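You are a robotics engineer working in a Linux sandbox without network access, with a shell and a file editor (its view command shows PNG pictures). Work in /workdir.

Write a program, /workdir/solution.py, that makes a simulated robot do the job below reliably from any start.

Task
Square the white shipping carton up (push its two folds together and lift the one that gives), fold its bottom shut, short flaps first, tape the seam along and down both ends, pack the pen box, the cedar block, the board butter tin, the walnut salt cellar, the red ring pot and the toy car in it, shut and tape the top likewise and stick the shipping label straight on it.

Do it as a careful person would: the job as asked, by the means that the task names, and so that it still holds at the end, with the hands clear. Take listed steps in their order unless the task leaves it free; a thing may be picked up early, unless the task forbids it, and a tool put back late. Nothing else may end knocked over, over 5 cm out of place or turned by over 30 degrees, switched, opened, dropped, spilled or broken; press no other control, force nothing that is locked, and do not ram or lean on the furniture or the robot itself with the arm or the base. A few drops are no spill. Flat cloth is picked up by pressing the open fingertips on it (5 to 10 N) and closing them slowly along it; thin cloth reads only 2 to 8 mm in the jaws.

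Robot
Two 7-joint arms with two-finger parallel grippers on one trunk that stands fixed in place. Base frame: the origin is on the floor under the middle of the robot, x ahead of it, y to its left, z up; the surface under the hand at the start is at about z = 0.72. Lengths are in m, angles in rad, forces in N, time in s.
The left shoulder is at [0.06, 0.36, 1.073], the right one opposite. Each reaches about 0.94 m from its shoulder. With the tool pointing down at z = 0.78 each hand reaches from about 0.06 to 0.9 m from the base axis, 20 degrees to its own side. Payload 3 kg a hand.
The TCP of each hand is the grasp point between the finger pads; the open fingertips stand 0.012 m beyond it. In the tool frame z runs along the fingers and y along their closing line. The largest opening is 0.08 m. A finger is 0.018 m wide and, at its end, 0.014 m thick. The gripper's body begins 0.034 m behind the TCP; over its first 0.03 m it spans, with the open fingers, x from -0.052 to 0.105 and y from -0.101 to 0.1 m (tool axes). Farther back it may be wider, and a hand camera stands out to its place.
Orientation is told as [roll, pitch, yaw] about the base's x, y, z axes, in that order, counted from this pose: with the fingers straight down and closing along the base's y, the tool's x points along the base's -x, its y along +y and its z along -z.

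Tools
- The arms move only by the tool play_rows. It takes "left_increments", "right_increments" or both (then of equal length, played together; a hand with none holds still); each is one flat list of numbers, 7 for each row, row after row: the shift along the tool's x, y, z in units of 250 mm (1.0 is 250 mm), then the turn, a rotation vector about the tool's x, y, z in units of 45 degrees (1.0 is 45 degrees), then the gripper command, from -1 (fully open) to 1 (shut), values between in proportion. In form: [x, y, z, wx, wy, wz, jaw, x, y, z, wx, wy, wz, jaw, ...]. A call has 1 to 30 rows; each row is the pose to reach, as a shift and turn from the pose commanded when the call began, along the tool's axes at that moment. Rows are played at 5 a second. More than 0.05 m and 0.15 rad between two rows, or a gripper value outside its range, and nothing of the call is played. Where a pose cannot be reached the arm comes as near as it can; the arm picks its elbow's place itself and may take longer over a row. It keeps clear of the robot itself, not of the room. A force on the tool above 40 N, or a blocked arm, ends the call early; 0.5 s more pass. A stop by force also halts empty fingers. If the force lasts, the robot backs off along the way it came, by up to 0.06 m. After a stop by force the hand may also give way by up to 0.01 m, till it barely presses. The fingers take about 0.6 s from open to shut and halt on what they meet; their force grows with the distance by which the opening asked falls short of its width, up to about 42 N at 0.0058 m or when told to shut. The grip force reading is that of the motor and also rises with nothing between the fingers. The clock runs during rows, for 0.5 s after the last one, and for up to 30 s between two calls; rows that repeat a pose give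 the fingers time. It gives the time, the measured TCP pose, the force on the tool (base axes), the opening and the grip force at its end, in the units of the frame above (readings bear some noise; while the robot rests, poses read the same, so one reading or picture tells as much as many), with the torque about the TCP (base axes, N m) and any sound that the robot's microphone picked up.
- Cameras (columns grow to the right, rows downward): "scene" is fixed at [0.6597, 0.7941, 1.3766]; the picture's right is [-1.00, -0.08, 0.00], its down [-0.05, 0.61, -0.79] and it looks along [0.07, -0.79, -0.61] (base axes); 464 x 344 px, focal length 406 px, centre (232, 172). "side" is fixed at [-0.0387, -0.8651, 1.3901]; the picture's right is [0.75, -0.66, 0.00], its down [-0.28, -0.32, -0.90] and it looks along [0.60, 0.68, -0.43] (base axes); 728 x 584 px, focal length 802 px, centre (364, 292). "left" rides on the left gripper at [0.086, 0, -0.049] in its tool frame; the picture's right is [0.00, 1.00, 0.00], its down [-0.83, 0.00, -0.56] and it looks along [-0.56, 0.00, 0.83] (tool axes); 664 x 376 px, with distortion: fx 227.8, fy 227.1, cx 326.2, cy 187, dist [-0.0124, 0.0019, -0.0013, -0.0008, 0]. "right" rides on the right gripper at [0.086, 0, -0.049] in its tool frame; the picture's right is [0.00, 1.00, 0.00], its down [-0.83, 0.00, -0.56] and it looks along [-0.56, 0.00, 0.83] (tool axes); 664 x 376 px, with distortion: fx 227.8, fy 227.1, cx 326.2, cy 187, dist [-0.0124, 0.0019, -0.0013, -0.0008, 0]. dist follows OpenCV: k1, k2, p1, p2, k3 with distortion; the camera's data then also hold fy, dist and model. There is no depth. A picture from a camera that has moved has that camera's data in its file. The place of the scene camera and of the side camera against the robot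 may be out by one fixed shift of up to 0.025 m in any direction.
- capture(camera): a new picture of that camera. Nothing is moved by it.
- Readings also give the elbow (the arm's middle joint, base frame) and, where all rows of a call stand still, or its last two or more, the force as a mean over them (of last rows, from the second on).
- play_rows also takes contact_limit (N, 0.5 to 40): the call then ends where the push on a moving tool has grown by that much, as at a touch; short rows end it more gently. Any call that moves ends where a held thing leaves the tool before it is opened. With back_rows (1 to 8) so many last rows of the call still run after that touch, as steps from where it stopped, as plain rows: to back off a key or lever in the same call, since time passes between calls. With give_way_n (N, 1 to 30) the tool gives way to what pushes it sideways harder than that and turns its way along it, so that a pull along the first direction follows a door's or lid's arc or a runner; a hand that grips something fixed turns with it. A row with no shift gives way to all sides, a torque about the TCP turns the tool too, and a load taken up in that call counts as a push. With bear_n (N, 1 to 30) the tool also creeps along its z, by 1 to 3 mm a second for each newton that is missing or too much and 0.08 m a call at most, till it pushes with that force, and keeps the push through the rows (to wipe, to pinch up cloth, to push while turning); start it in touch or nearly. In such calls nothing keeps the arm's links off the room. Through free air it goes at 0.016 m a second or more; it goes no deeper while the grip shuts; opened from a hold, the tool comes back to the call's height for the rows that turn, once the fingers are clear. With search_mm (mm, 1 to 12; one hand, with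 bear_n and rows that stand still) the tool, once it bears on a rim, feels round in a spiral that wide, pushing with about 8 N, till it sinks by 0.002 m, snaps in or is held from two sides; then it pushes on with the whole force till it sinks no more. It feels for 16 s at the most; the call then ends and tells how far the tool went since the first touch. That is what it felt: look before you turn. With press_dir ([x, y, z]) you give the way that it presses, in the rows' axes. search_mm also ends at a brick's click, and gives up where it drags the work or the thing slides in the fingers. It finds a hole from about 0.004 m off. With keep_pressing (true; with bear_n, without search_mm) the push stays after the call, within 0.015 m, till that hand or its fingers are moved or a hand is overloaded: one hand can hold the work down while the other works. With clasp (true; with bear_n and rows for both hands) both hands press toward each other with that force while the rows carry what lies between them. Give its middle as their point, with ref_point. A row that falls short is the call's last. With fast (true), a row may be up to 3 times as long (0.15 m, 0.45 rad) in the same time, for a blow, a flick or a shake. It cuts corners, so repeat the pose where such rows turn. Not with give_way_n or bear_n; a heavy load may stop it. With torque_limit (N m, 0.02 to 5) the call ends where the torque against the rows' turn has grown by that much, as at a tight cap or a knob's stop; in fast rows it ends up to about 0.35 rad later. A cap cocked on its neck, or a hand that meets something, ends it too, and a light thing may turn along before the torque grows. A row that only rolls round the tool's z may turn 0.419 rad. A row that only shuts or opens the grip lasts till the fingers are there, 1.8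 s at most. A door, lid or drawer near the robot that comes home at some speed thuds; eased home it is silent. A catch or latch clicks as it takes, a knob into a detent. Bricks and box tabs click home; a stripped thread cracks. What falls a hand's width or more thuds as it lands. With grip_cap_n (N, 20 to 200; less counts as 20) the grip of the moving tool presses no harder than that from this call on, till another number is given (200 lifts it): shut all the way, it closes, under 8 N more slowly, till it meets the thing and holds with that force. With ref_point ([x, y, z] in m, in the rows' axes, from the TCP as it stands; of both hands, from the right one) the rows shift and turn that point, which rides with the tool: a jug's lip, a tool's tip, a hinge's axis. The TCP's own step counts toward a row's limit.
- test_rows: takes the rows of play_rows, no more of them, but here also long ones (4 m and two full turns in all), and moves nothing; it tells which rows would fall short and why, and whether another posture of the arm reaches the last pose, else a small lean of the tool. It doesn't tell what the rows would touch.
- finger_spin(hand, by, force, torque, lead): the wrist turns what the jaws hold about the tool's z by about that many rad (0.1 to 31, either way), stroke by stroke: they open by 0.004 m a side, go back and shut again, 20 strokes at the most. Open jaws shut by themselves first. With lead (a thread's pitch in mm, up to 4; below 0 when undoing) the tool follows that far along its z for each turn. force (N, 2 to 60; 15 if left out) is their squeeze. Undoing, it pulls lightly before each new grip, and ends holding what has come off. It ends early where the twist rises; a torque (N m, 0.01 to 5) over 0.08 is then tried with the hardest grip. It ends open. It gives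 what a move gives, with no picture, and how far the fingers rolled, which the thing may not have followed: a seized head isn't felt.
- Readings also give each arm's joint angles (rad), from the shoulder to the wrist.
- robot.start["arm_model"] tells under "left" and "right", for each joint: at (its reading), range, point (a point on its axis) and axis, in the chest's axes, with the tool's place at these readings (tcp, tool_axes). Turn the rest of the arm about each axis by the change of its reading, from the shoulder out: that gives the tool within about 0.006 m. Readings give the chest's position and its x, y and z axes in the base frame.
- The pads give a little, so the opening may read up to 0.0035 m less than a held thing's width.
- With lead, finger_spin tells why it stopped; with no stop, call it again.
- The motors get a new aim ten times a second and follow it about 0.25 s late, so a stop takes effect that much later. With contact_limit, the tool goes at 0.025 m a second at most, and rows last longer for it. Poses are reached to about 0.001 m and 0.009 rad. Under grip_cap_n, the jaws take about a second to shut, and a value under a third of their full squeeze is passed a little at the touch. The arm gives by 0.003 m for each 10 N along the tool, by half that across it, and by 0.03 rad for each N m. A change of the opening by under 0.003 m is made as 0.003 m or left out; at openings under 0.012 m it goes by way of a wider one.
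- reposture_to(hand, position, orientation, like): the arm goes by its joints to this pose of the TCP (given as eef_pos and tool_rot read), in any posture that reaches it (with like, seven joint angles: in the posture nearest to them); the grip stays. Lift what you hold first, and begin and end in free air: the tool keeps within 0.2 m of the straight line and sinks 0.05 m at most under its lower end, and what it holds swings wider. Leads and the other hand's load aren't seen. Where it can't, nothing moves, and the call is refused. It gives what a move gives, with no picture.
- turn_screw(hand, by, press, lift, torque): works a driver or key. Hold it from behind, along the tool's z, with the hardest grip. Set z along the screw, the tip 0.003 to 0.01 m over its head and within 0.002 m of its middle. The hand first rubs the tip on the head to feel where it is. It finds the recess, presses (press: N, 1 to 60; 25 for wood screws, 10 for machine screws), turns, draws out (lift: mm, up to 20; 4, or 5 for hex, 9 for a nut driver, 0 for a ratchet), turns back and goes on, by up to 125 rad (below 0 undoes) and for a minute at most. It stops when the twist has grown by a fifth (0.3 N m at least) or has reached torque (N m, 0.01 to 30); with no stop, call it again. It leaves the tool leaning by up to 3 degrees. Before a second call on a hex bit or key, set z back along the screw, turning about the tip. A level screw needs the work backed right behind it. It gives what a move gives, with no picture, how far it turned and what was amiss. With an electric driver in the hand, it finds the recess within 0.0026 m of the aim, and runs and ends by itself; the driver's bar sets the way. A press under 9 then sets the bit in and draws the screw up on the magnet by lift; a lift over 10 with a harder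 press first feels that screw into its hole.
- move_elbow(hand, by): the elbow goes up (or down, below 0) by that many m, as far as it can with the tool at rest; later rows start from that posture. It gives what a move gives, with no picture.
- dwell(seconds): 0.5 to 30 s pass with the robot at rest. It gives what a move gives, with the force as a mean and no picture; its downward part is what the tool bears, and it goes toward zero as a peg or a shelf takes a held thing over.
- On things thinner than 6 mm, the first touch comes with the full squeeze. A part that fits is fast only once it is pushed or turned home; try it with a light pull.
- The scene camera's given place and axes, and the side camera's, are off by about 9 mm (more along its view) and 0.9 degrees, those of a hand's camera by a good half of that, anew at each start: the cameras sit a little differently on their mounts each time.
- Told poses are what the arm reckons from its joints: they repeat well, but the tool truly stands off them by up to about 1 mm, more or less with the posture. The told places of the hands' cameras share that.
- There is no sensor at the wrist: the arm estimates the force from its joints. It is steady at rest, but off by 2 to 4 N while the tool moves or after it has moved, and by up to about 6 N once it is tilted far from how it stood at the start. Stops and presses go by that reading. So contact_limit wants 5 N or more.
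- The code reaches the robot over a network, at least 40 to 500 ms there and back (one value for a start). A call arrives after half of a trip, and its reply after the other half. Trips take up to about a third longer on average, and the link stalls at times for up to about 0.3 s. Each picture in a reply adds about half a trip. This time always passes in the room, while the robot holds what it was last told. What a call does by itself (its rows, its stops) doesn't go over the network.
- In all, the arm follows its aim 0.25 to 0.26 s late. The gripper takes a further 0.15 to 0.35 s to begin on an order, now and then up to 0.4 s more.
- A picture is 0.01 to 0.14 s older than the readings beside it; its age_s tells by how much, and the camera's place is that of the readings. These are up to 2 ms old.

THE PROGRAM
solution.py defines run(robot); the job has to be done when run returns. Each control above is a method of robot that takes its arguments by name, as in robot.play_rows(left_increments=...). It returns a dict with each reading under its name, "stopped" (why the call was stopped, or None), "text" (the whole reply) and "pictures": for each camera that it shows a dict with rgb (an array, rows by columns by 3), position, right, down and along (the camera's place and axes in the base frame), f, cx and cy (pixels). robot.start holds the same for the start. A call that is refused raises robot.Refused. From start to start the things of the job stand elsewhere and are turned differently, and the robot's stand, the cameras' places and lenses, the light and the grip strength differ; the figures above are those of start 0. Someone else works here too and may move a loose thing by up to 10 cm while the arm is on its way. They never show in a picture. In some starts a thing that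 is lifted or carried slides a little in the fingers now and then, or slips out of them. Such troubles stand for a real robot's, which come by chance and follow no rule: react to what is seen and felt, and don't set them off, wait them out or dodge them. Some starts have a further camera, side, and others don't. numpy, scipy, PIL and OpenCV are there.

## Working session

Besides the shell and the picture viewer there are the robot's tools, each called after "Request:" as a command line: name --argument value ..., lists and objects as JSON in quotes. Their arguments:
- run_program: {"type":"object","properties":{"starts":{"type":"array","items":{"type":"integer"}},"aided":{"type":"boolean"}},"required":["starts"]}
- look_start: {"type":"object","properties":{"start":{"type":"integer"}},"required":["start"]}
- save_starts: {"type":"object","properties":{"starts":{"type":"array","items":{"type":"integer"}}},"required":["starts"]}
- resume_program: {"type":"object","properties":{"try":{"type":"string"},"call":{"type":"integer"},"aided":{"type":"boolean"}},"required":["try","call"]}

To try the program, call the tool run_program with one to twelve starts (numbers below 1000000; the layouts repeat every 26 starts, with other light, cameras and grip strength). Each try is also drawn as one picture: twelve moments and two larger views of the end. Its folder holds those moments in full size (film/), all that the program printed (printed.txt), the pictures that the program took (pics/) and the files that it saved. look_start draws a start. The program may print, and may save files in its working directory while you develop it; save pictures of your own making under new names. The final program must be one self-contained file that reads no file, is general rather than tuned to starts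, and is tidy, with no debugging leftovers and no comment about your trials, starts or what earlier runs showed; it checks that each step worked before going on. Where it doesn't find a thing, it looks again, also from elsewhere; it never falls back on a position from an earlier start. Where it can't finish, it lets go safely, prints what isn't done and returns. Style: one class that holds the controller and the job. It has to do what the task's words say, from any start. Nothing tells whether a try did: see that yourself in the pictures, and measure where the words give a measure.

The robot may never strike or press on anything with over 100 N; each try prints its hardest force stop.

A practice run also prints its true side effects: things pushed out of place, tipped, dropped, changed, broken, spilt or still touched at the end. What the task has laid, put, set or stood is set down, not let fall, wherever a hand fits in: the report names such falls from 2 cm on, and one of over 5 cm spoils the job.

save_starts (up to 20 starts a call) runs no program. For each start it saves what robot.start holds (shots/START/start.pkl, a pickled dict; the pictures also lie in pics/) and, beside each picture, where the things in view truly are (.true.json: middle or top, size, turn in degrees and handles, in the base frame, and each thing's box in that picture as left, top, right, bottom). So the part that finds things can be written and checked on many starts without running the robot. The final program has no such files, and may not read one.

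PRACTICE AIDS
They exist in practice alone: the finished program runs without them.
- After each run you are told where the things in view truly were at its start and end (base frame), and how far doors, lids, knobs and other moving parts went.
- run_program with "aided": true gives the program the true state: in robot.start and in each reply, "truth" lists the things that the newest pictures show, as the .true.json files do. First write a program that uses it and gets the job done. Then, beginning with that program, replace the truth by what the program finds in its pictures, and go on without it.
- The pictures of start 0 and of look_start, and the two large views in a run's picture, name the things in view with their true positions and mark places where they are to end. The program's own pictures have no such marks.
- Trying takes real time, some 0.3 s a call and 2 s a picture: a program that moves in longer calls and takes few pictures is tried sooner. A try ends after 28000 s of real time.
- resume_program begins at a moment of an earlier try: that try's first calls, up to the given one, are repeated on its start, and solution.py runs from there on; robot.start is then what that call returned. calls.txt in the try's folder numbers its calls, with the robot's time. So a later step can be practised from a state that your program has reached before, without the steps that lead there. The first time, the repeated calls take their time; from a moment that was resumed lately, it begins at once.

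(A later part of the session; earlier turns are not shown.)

View /workdir/v/m.png

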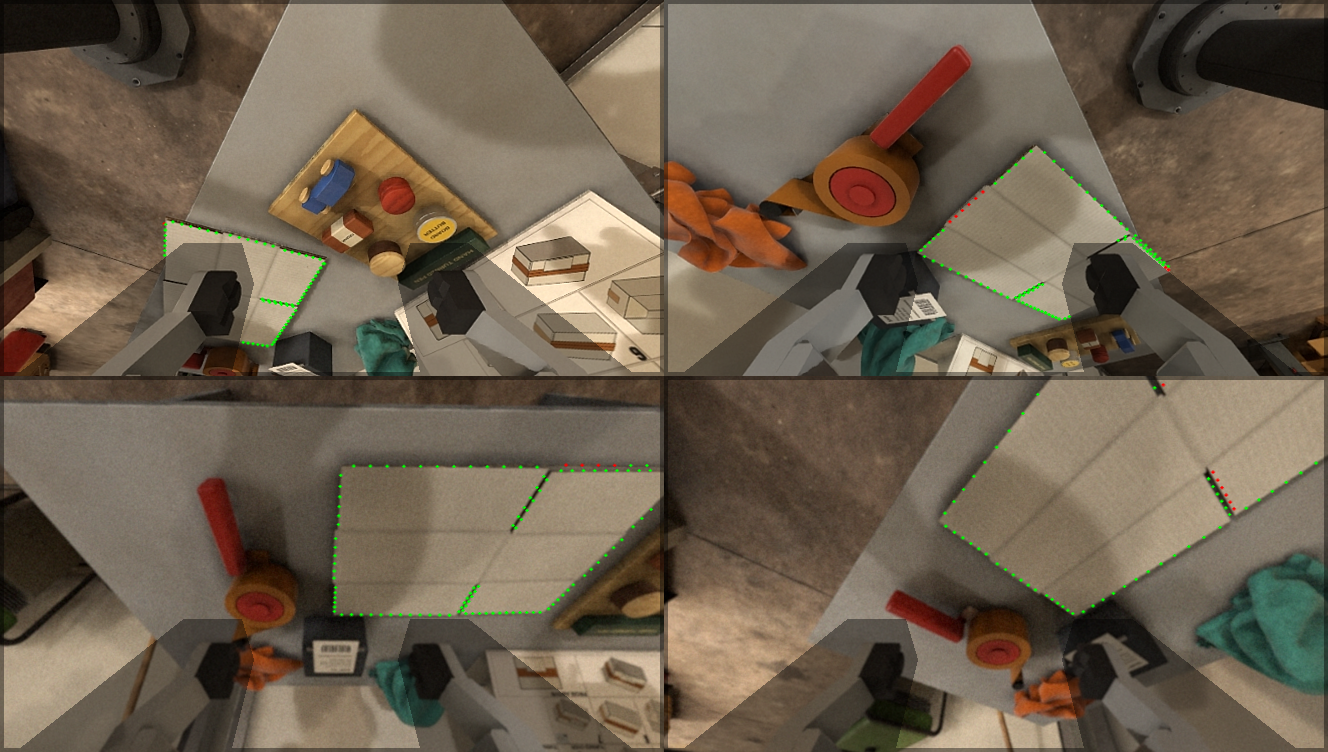

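```bash
cd /workdir; ls; ls src dev; wc -l src/*; cat build.py
```

```text
__pycache__
build.py
dev
mk.sh
mont.py
pics
runs
shots
solution.py
src
start0
v
dev:
base.py
cam.py
e1.py
e10.py
e11.py
e12.py
e13.py
e14.py
e15.py
e16.py
e17.py
e18.py
e19.py
e2.py
e3.py
e4.py
e5.py
e6.py
e7.py
e8.py
e9.py
fake.py
k20.py
k21.py
k22.py
k23.py
k24.py
kin.py
lay.py
t1.py
vis.py

src:
aid.py
p0_head.py
p1_motion.py
p2_vision.py
p2z_fit.py
p3_job.py
p4_job.py
p5_job.py
  126 src/aid.py
  112 src/p0_head.py
  112 src/p1_motion.py
   99 src/p2_vision.py
  157 src/p2z_fit.py
   95 src/p3_job.py
   84 src/p4_job.py
   90 src/p5_job.py
  875 total
#!/usr/bin/env python3
"""build.py [--final] [-r RUN FIRST] [-l LAST]"""
import sys, glob, base64, pickle
a = sys.argv[1:]
src = "".join(open(f).read() for f in sorted(glob.glob("/workdir/src/p[0-8]*.py")))
if "--final" in a:
    src += open("/workdir/src/p9_run.py").read()
else:
    state = first = last = None
    if "-r" in a:
        run, first = a[a.index("-r") + 1:a.index("-r") + 3]
        d = glob.glob(f"/workdir/runs/{int(run):03d}_*")[0]
        f = (glob.glob(f"{d}/**/state_{first}.pkl", recursive=True) or glob.glob(f"{d}/**/state_end.pkl", recursive=True))[0]
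        raw = open(f, "rb").read(); state = base64.b64encode(raw).decode()
        print("resume", d.split("/")[-1], "call", pickle.loads(raw)["calls"])
    if "-l" in a: last = a[a.index("-l") + 1]
    src += open("/workdir/src/aid.py").read() + f"\nSTATE, FIRST, LAST = {state!r}, {first!r}, {last!r}\n"
compile(src, "solution.py", "exec")
open("/workdir/solution.py", "w").write(src)
```

```bash
cd /workdir; cat src/p0_head.py src/p1_motion.py
```

```text
"""Erect a flat shipping carton, tape its bottom, pack six goods, tape its top and label it.

Poses are 4 x 4 matrices in the base frame; lengths are in metres and angles in degrees.
A box frame lies on the table under the box's middle, with x along the seam.
"""
import itertools
import math
from types import SimpleNamespace

import cv2
import numpy as np
from scipy.optimize import least_squares
from scipy.spatial.transform import Rotation

X, Y, Z = np.eye(3)
DOWN = np.diag([-1.0, 1.0, -1.0])
HANDS = ("left", "right")
SIDE = {"left": 1, "right": -1}
TABLE = 0.72
FINGERTIP = 0.012  # beyond the TCP

# The carton: hinge lines from its middle, flap length and board thickness.
HALF_LENGTH, HALF_WIDTH = 0.122, 0.087
LONG_HINGE, SHORT_HINGE, FLAP, BOARD = 0.051, 0.047, 0.086, 0.0035

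# Where the box stands while it is shut and taped (x, y, heading): the gun's whole path is in reach there.
WORKPLACE = (0.68, -0.12, -20)
PACKING_PLACE = (0.68, -0.06, -20)  # where the left hand reaches all of the box's floor

# Arm postures from which the two-handed moves stay clear of the joint limits.
POSTURES = {
    "ready": {"left": [0.2, 0.1, 0.1, 2.0, 0.0, 1.0, 0.3], "right": [0.2, 0.1, 0.1, 2.0, 0.0, 1.0, 0.3]},
    "hold flap": {"left": [0.66, 1.0, 0.32, 1.81, -2.25, 1.33, -0.44]},
    "stand up": {"left": [-0.1, 0.9, 0.5, 1.67, 1.2, 0.8, 0.2], "right": [-0.1, 0.8, 0.1, 1.7, 1.3, 1.2, 0.1]},
    "turn over": {"left": [0.1, 1.0, 0.2, 1.1, 1.0, 1.4, -2.1], "right": [-0.4, 0.4, 0.4, 2.2, 1.5, 0.9, -2.5]},
    "label": {"right": [-0.88, 0.89, 1.0, 1.85, -2.53, 0.47, 0.33]},
}


class Trouble(Exception):
    """A step did not work."""


def unit(v):
    v = np.asarray(v, float)
    return v / np.linalg.norm(v)


def sin(deg):
    return np.sin(np.radians(deg))


def cos(deg):
    return np.cos(np.radians(deg))


def turn(axis, deg):
    return Rotation.from_rotvec(unit(axis) * math.radians(deg)).as_matrix()


def frame(p=(0, 0, 0), R=np.eye(3)):
    T = np.eye(4)
    T[:3, :3], T[:3, 3] = R, p
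    return T


def on_table(x, y, yaw):
    return frame([x, y, TABLE], turn(Z, yaw))


def heading(T):
    return math.degrees(math.atan2(T[1, 0], T[0, 0]))


def wrap(deg, period=360):
    return (deg + period / 2) % period - period / 2


def shifted(T, d):
    return frame(T[:3, 3] + d, T[:3, :3])


def raised(T, h):
    return shifted(T, h * Z)


def apply(T, points):
    return np.asarray(points, float) @ T[:3, :3].T + T[:3, 3]


def aim(z, x):
    """The tool axes with the fingers along z and the camera toward x."""
    z = unit(z)
    y = unit(np.cross(z, x))
    return np.column_stack([np.cross(y, z), y, z])


def blend(A, B, t):
    w = Rotation.from_matrix(A[:3, :3].T @ B[:3, :3]).as_rotvec()
    return frame(A[:3, 3] + t * (B[:3, 3] - A[:3, 3]), A[:3, :3] @ Rotation.from_rotvec(w * t).as_matrix())


def apart(A, B):
    """Distance and angle between two poses."""
    angle = Rotation.from_matrix(A[:3, :3].T @ B[:3, :3]).magnitude()
    return np.linalg.norm(A[:3, 3] - B[:3, 3]), math.degrees(angle)


HAND_CAMERA = frame([0.086, 0, -0.049], np.column_stack([Y, -unit([0.83, 0, 0.56]), unit([-0.56, 0, 0.83])]))
PARKED = {"left": frame([0.52, 0.28, 1.06], DOWN), "right": frame([0.52, -0.40, 1.06], DOWN)}


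class CartonPacker:
    """The controller of both arms and the packing job."""

    def __init__(self, robot):
        self.robot = robot
        self.readings = dict(robot.start)
        self.aimed = {hand: self.pose(hand) for hand in HANDS}
        self.opening = {hand: 0.08 for hand in HANDS}
        self.sounds = []
        self.correction = {hand: np.eye(4) for hand in HANDS}

    # ------------------------------------------------------------------ motion

    def call(self, control, **arguments):
        try:
            reply = getattr(self.robot, control)(**arguments)
        except self.robot.Refused as refusal:
            raise Trouble(f"{control} was refused: {refusal}") from refusal
        self.readings.update(reply)
        self.sounds += [line for line in reply["text"].splitlines() if line.startswith("heard")]
        return reply

    def pose(self, hand):
        R = Rotation.from_euler("xyz", self.readings[hand + "_tool_rot"]).as_matrix() @ DOWN
        return frame(self.readings[hand + "_eef_pos"], R)

    def force(self, hand):
        return np.array(self.readings[hand + "_wrist_force"])

    def gap(self, hand):
        return self.readings[hand + "_finger_gap"]

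    def play(self, rows, **options):
        """Play rows of (pose, opening) for each hand. Returns why they ended early, or None."""
        count = len(next(iter(rows.values())))
        for first in range(0, count, 30):
            arguments = {}
            for hand, path in rows.items():
                start, numbers = np.linalg.inv(self.aimed[hand]), []
                for T, opening in path[first:first + 30]:
                    step = start @ T
                    numbers += [*(step[:3, 3] / 0.25), *(Rotation.from_matrix(step[:3, :3]).as_rotvec() * 4 / math.pi),
                                np.clip(1 - opening / 0.04, -1, 1)]
                    self.aimed[hand], self.opening[hand] = T, opening
                arguments[hand + "_increments"] = [float(n) for n in numbers]
            stop = self.call("play_rows", **arguments, **options)["stopped"]
            for hand in rows:
                distance, angle = apart(self.aimed[hand], self.pose(hand))
                if stop or distance > 0.006 + 0.0007 * np.linalg.norm(self.force(hand)) or angle > 9:
                    self.aimed[hand] = self.pose(hand)
                    stop = stop or f"the {hand} hand fell short by {distance:.3f} m and {angle:.0f} degrees"
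            if stop:
                return stop
        return None

    def attempt(self, left=None, right=None, pace=0.045, twist=8.0, **options):
        """Take the hands in step through waypoints: each a pose, or a pose with the opening to have there."""
        ways = {hand: way if isinstance(way, list) else [way]
                for hand, way in zip(HANDS, (left, right)) if way is not None}
        rows = {hand: [(self.aimed[hand], self.opening[hand])] for hand in ways}
        for leg in range(max(map(len, ways.values()))):
            goals, count = {}, 1
            for hand, way in ways.items():
                goal = way[min(leg, len(way) - 1)]
                goals[hand] = goal if isinstance(goal, tuple) else (goal, rows[hand][-1][1])
                distance, angle = apart(rows[hand][-1][0], goals[hand][0])
                count = max(count, math.ceil(distance / pace), math.ceil(angle / twist))
            for hand, (T, opening) in goals.items():
                T0, opening0 = rows[hand][-1]
                rows[hand] += [(blend(T0, T, t), opening0 + t * (opening - opening0))
                               for t in np.arange(1, count + 1) / count]
        return self.play({hand: path[1:] for hand, path in rows.items()}, **options)

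    def move(self, left=None, right=None, **options):
        stop = self.attempt(left, right, **options)
        if stop:
            raise Trouble(stop)

    def travel(self, left=None, right=None, **options):
        """A move that begins in free air, where the hands stand just as they were told."""
        for hand, way in zip(HANDS, (left, right)):
            distance, angle = apart(self.aimed[hand], self.pose(hand))
            if way is not None and (distance > 0.003 or angle > 2.5):
                self.aimed[hand] = self.pose(hand)
        self.move(left, right, **options)

    def grip(self, hand, opening, **options):
        self.play({hand: [(self.aimed[hand], opening)] * 2}, **options)
        return self.gap(hand)

    def reposture(self, hand, T, posture):
        angles = Rotation.from_matrix(T[:3, :3] @ DOWN).as_euler("xyz")
        stop = self.call("reposture_to", hand=hand, position=T[:3, 3].tolist(), orientation=angles.tolist(),
                         like=POSTURES[posture][hand])["stopped"]
        self.aimed[hand] = self.pose(hand) if stop else T
        if stop:
            raise Trouble(stop)

    def rise(self, *hands, height=1.05):
        self.travel(**{hand: raised(self.aimed[hand], max(0.0, height - self.aimed[hand][2, 3])) for hand in hands})

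    def park(self, *hands):
        """Straight up, then out of the other hand's way with open jaws."""
        self.travel(**{hand: [raised(self.aimed[hand], max(0.0, 1.05 - self.aimed[hand][2, 3])), (PARKED[hand], 0.08)]
                       for hand in hands})

    def reset(self, *hands):
        """Park the hands with their arms in the usual posture."""
        for hand in hands:
            self.rise(hand)
            self.reposture(hand, PARKED[hand], "ready")
```

```bash
cd /workdir; cat src/p2_vision.py src/p2z_fit.py
```

```text
    # ------------------------------------------------------------------ cameras

    def make_view(self, hand, picture):
        """An undistorted picture with its camera's pose, as told and as corrected."""
        K = np.array([[picture["f"], 0, picture["cx"]], [0, picture.get("fy", picture["f"]), picture["cy"]], [0, 0, 1]])
        rgb = np.ascontiguousarray(picture["rgb"], np.uint8)
        maps = cv2.initUndistortRectifyMap(K, np.array(picture.get("dist", [0] * 5), float), None, K,
                                           rgb.shape[1::-1], cv2.CV_32FC1)
        axes = np.column_stack([picture["right"], picture["down"], picture["along"]])
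        told = frame(picture["position"], Rotation.from_matrix(axes).as_matrix())
        return SimpleNamespace(rgb=cv2.remap(rgb, *maps, cv2.INTER_CUBIC, borderMode=cv2.BORDER_REPLICATE), K=K,
                               hand=hand, told=told, pose=told @ self.correction[hand], slopes={},
                               clear=self.clear_part(K, rgb.shape[:2]))

    @staticmethod
    def clear_part(K, shape):
        """1 where neither the open fingers nor the border spoil a hand camera's picture."""
        clear = np.pad(np.ones((shape[0] - 8, shape[1] - 8), np.float32), 4)
        for side in (1, -1):
            corners = [[x, side * y, z] for z, wide, thick in ((0.016, 0.014, 0.059), (-0.03, 0.02, 0.072))
                       for x in (-wide, wide) for y in (0.035, thick)]
            local = apply(np.linalg.inv(HAND_CAMERA), corners)
            cv2.fillConvexPoly(clear, cv2.convexHull(((local / local[:, 2:]) @ K.T)[:, :2].astype(np.int32)), 0)
        return clear

    def capture(self, hand):
        return self.make_view(hand, self.call("capture", camera=hand)["pictures"][hand])

    @staticmethod
    def viewpoint(target, azimuth, slant, distance):
        """The tool pose whose camera looks at the target from that azimuth and slant from the vertical."""
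        out = turn(Z, azimuth) @ X
        along, right = -(out * sin(slant) + Z * cos(slant)), np.cross(out, Z)
        camera = frame(np.asarray(target) - distance * along, np.column_stack([right, np.cross(along, right), along]))
        return camera @ np.linalg.inv(HAND_CAMERA)

    def calibrate(self):
        """Find how each hand camera truly sits, from what it sees of the room in several poses."""
        views = {hand: [] for hand in HANDS}
        self.rise(*HANDS, height=1.0)
        for x, azimuth, slant, distance in ((0.76, 180, 40, 0.36), (0.70, 125, 36, 0.33), (0.64, 170, 10, 0.33),
                                            (0.70, 230, 36, 0.33), (0.82, 180, 55, 0.36)):
            self.travel(**{hand: self.viewpoint([x, 0.22 if side > 0 else -0.34, TABLE], side * azimuth, slant, distance)
                           for hand, side in SIDE.items()})
            for hand in HANDS:
                views[hand].append(self.capture(hand))
        for hand in HANDS:
            self.correction[hand] = self.mounting_error(views[hand])

    @staticmethod
    def mounting_error(views):
        """The camera's offset that brings the features matched between views into their epipolar planes."""
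        sift, features = cv2.SIFT_create(4000, 4, 0.008, 14, 1.3, enable_precise_upscale=True), []
        for view in views:
            grey = cv2.createCLAHE(2.0, (6, 4)).apply(cv2.cvtColor(view.rgb, cv2.COLOR_RGB2GRAY))
            points, looks = sift.detectAndCompute(grey, None)
            rays = np.array([[*point.pt, 1] for point in points]) @ np.linalg.inv(view.K).T
            features.append((rays / np.linalg.norm(rays, axis=1, keepdims=True), np.sqrt(looks / looks.sum(1)[:, None])))

        def rays_of(p, i, j):
            offset = frame(p[:3], Rotation.from_rotvec(p[3:]).as_matrix())
            A, B = views[i].told @ offset, views[j].told @ offset
            return features[i][0] @ A[:3, :3].T, features[j][0] @ B[:3, :3].T, unit(B[:3, 3] - A[:3, 3])

        def match(p, i, j, band):
            a, b, base = rays_of(p, i, j)
            normals = np.cross(base, a)
            possible = np.abs(normals @ b.T) < band * np.linalg.norm(normals, axis=1)[:, None]
            possible &= (a @ base)[:, None] > (b @ base)[None]
            possible &= features[i][0] @ features[j][0].T < 0.9999  # the fingers ride with the camera
            cost = np.where(possible, 1 - features[i][1] @ features[j][1].T, 1)
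            best, two = cost.argmin(1), np.partition(cost, 1, axis=1)[:, :2]
            sure = (two[:, 0] < 0.55 * two[:, 1]) & (two[:, 0] < 0.09) & (cost.argmin(0)[best] == np.arange(len(a)))
            return i, j, np.flatnonzero(sure), best[sure]

        def misses(p, matches):
            parts = []
            for i, j, first, second in matches:
                a, b, base = rays_of(p, i, j)
                na, nb = np.cross(base, a[first]), np.cross(base, b[second])
                parts.append(np.sum(na * b[second], 1) / np.sqrt(np.sum(na ** 2 + nb ** 2, 1)))
            return np.concatenate(parts) * views[0].K[0, 0]

        p = np.zeros(6)
        for band, scale in ((0.08, 2.0), (0.025, 0.6), (0.015, 0.35)):
            matches = [match(p, i, j, band) for i, j in itertools.combinations(range(len(views)), 2)]
            p = least_squares(lambda q: np.r_[misses(q, matches), 20 * q], p, loss="cauchy", f_scale=scale,
                              x_scale=0.01).x
        print(np.sum(np.abs(misses(p, matches)) < 1), len(misses(p, matches)), np.median(np.abs(misses(p, matches))).round(2), end=" ")
        if np.sum(np.abs(misses(p, matches)) < 1) < 60:
            raise Trouble("a hand camera sees too little to be calibrated")
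        return frame(p[:3], Rotation.from_rotvec(p[3:]).as_matrix())

    def view_box(self):
        target = self.box[:3, 3] + Z * (self.deck - 0.01)
        self.rise(*HANDS)
        self.travel(**{hand: (self.viewpoint(target, 122 * SIDE[hand], 48, 0.38), 0.08) for hand in HANDS})
        return [self.capture(hand) for hand in HANDS]

    # ------------------------------------------------------------------ fitting outlines to pictures
    # An outline is a function of parameters (x, y, heading, ...) and of the camera's place. It gives points on a
    # thing's edges, the edges' directions, the directions into their faces and which points are in sight.

    @staticmethod
    def project(view, points):
        local = (points - view.pose[:3, 3]) @ view.pose[:3, :3]
        return (local / np.maximum(local[..., 2:], 1e-3)) @ view.K.T[:, :2]

    @staticmethod
    def sample(image, pixels):
        """The image at these pixels, zero outside it."""
        flat = pixels.reshape(-1, 2).astype(np.float32)
        flat = np.pad(flat, ((0, -len(flat) % 4096), (0, 0))).reshape(-1, 4096, 2)
        values = cv2.remap(image, flat[..., 0], flat[..., 1], cv2.INTER_LINEAR)
        return values.reshape(-1, *image.shape[2:])[:pixels.size // 2].reshape(pixels.shape[:-1] + image.shape[2:])

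    @staticmethod
    def slopes(view, blur):
        """Gradients of brightness and of two colour contrasts, across and down the picture."""
        if blur not in view.slopes:
            r, g, b = np.log(view.rgb.astype(np.float32) + 12).transpose(2, 0, 1)
            tones = cv2.GaussianBlur(np.dstack([(r + g + b) / 3, 1.5 * (r - b), 1.5 * (r - g)]), (0, 0), blur)
            view.slopes[blur] = [cv2.Sobel(tones, -1, dx, 1 - dx) * view.clear[..., None] * (0.3 + 0.25 * blur) / 2
                                 for dx in (1, 0)]
        return view.slopes[blur]

    def normals(self, view, points, along, inward):
        """Pixels of edge points, and the edges' outward normals in the picture."""
        pixels = self.project(view, points)
        normal = (self.project(view, points + 0.001 * along) - pixels)[..., ::-1] * [1, -1]
        normal /= np.linalg.norm(normal, axis=-1, keepdims=True) + 1e-9
        inside = np.sum((self.project(view, points + 0.001 * inward) - pixels) * normal, -1, keepdims=True)
        return pixels, np.where(inside > 0, -normal, normal)

    def contrast(self, view, blur, pixels, normal):
        """How plain an edge with that normal is at these pixels; one that is brighter inside counts more."""
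        gx, gy = (self.sample(slope, pixels) for slope in self.slopes(view, blur))
        across = gx * normal[..., :1] + gy * normal[..., 1:]
        along = gx * normal[..., 1:] - gy * normal[..., :1]
        across[..., 0] *= np.where(across[..., 0] > 0, 0.6, 1)
        return np.maximum(np.linalg.norm(across, axis=-1) - np.linalg.norm(along, axis=-1), 0)

    def in_sight(self, view, outline, p):
        points, along, inward, visible = outline(p, view.pose[:3, 3])
        index = np.flatnonzero(visible & (self.sample(view.clear, self.project(view, points)) > 0.99))
        return index, points[index], along[index], inward[index]

    def search(self, views, outline, p, shift, swing, step=0.004):
        """The best of all shifts and turns of an outline on the table, as parameters."""
        moves = np.array(list(itertools.product(np.arange(-shift, shift + step / 2, step), repeat=2)))
        turns = np.arange(-swing, swing + 1, 2.0)
        scores, middle = np.zeros((len(turns), len(moves))), np.r_[p[:2], 0]
        for view in views:
            edges = self.in_sight(view, outline, p)[1:]
            points, along, inward = (part[::1 + len(part) // 130] for part in edges)
            for k, angle in enumerate(turns):
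                R = turn(Z, angle)
                turned = (points - middle) @ R.T + middle
                normal = self.normals(view, turned, along @ R.T, inward @ R.T)[1]
                pixels = self.project(view, turned + np.pad(moves, ((0, 0), (0, 1)))[:, None]).astype(np.float32)
                scores[k] += np.tanh(self.contrast(view, 1.8, pixels, normal.astype(np.float32)) / 0.12).sum(1)
        k, m = np.unravel_index(scores.argmax(), scores.shape)
        return np.r_[p[:2] + moves[m], p[2] + turns[k], p[3:]]

    def scan(self, views, outline, p, index, values):
        """The parameters with the best of these values in one place."""
        def score(value):
            total = 0
            for view in views:
                edges = self.in_sight(view, outline, np.r_[p[:index], value, p[index + 1:]])[1:]
                total += np.sum(np.tanh(self.contrast(view, 1.2, *self.normals(view, *edges)) / 0.12) - 0.35)
            return total

        return np.r_[p[:index], max(values, key=score), p[index + 1:]]

    def snap(self, view, outline, p, reach):
        """For each edge point in sight: the nearest plain edge in the picture, its normal and a weight."""
        index, *edges = self.in_sight(view, outline, p)
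        pixels, normal = self.normals(view, *edges)
        steps = np.arange(-reach, reach + 0.1, 0.25)
        probes = (pixels[:, None, None] + steps[:, None, None] * normal[:, None, None]
                  + np.array([-2.0, 0, 2])[:, None] * (normal[:, None, None, ::-1] * [1, -1]))
        strength = self.contrast(view, 0.8, probes, normal[:, None, None]).mean(2)
        best = (strength * (1 - 0.5 * (steps / reach) ** 2)).argmax(1)
        weight = np.tanh(strength[np.arange(len(best)), best] / 0.1) * (np.abs(steps[best]) < reach - 0.2)
        return index, pixels + steps[best, None] * normal, normal, weight

    def misses(self, view, outline, p, snapped):
        index, targets, normal, weight = snapped
        return weight * np.sum((self.project(view, outline(p, view.pose[:3, 3])[0][index]) - targets) * normal, 1)

    def refine(self, views, outline, p, slack):
        """Pull an outline onto the pictures' edges. Returns its parameters and the share of it that was seen."""
        for reach in (4, 3, 2, 2):
            snapped, start = [self.snap(view, outline, p, reach) for view in views], p
            p = least_squares(lambda q: np.concatenate([self.misses(view, outline, q, edges) for view, edges
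                                                        in zip(views, snapped)] + [(q - start) / slack]),
                              p, loss="soft_l1", f_scale=0.4, x_scale=slack, max_nfev=8).x
        seen = [(edges[3] > 0.4) & (np.abs(self.misses(view, outline, p, edges)) < edges[3])
                for view, edges in zip(views, snapped)]
        return p, np.concatenate(seen).sum() / max(sum(map(len, seen)), 20)

    # ------------------------------------------------------------------ seeing the carton

    @staticmethod
    def carton_outline(T, shear, upper, lower, eye):
        """The edges of the carton's twelve panels; the flap angles follow the order of WALLS."""
        side = 0.085 * np.array([cos(shear), sin(shear), 0])
        corners = [-0.12 * X - side, 0.12 * X - side, 0.12 * X + side, -0.12 * X + side]
        panels, drawn = [], []
        for k in range(4):
            span, hinge = corners[(k + 1) % 4] - corners[k], (SHORT_HINGE if k % 2 else LONG_HINGE) * Z
            way = unit(span)
            out = np.array([way[1], -way[0], 0])
            start = corners[k] + out * BOARD / 2
            panels.append([start - hinge, span, 2 * hinge])
            drawn.append([lower > 25, upper[k] > 25, abs(shear - 90) < 70 or k % 2 == 0, abs(shear - 90) < 70 or k % 2 == 1])
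            for up, angle in ((1, upper[k]), (-1, lower)):
                panels.append([start + up * hinge + 0.003 * way, span - 0.006 * way,
                               FLAP * (up * Z * cos(angle) - out * sin(angle))])
                drawn.append([False, True, True, True])
        origin, a, b = (np.array(panels) @ T[:3, :3].T).transpose(1, 0, 2)
        origin = origin + T[:3, 3]
        normal = np.cross(a, b)
        normal /= np.linalg.norm(normal, axis=1, keepdims=True)
        height = np.sum((eye - origin) * normal, 1)
        face = origin + normal * np.sign(height)[:, None] * BOARD / 2
        long, short = np.linspace(0.06, 0.94, 12), np.linspace(0.12, 0.88, 6)
        s = np.r_[long, long, 0 * short, 0 * short + 1]
        t = np.r_[0 * long, 0 * long + 1, short, short]
        edge = np.repeat(range(4), [12, 12, 6, 6])
        points = (face[:, None] + s[:, None] * a[:, None] + t[:, None] * b[:, None]).reshape(-1, 3)
        along = np.stack([a, a, b, b], 1)[:, edge].reshape(-1, 3)
        inward = np.stack([b, -b, a, -a], 1)[:, edge].reshape(-1, 3)
        rays = points - eye
        with np.errstate(divide="ignore", invalid="ignore"):
            depth = -height / (rays @ normal.T)
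            hits = eye + depth[..., None] * rays[:, None] - origin
        hidden = (depth > 0) & (depth < 0.999) & (np.repeat(range(12), len(s))[:, None] != np.arange(12))
        for axis in (a, b):
            hidden &= np.abs(np.sum(hits * axis, 2) / np.sum(axis * axis, 1) - 0.5) < 0.53
        facing = np.abs(height) > 0.12 * np.linalg.norm(eye - origin, axis=1)
        visible = (np.array(drawn)[:, edge] & facing[:, None]).ravel() & ~hidden.any(1)
        return points, along, inward, visible

    def lying_outline(self, p, eye):
        """The carton on its lowest wall: that wall's middle and heading, and how far the tube is open."""
        middle = [0, -0.085 * cos(p[3]), BOARD + 0.085 * sin(p[3])]
        T = on_table(*p[:3]) @ frame(middle, np.column_stack([-Y, Z, -X]))
        return self.carton_outline(T, p[3], [0] * 4, 0, eye)

    def standing_outline(self, p, eye):
        """The standing box: its middle and heading, its corner angle and its four upper flaps."""
        T = raised(on_table(*p[:3]), self.deck - LONG_HINGE)
        return self.carton_outline(T, p[3], p[4:], 0 if self.deck > 0.15 else 90, eye)
```

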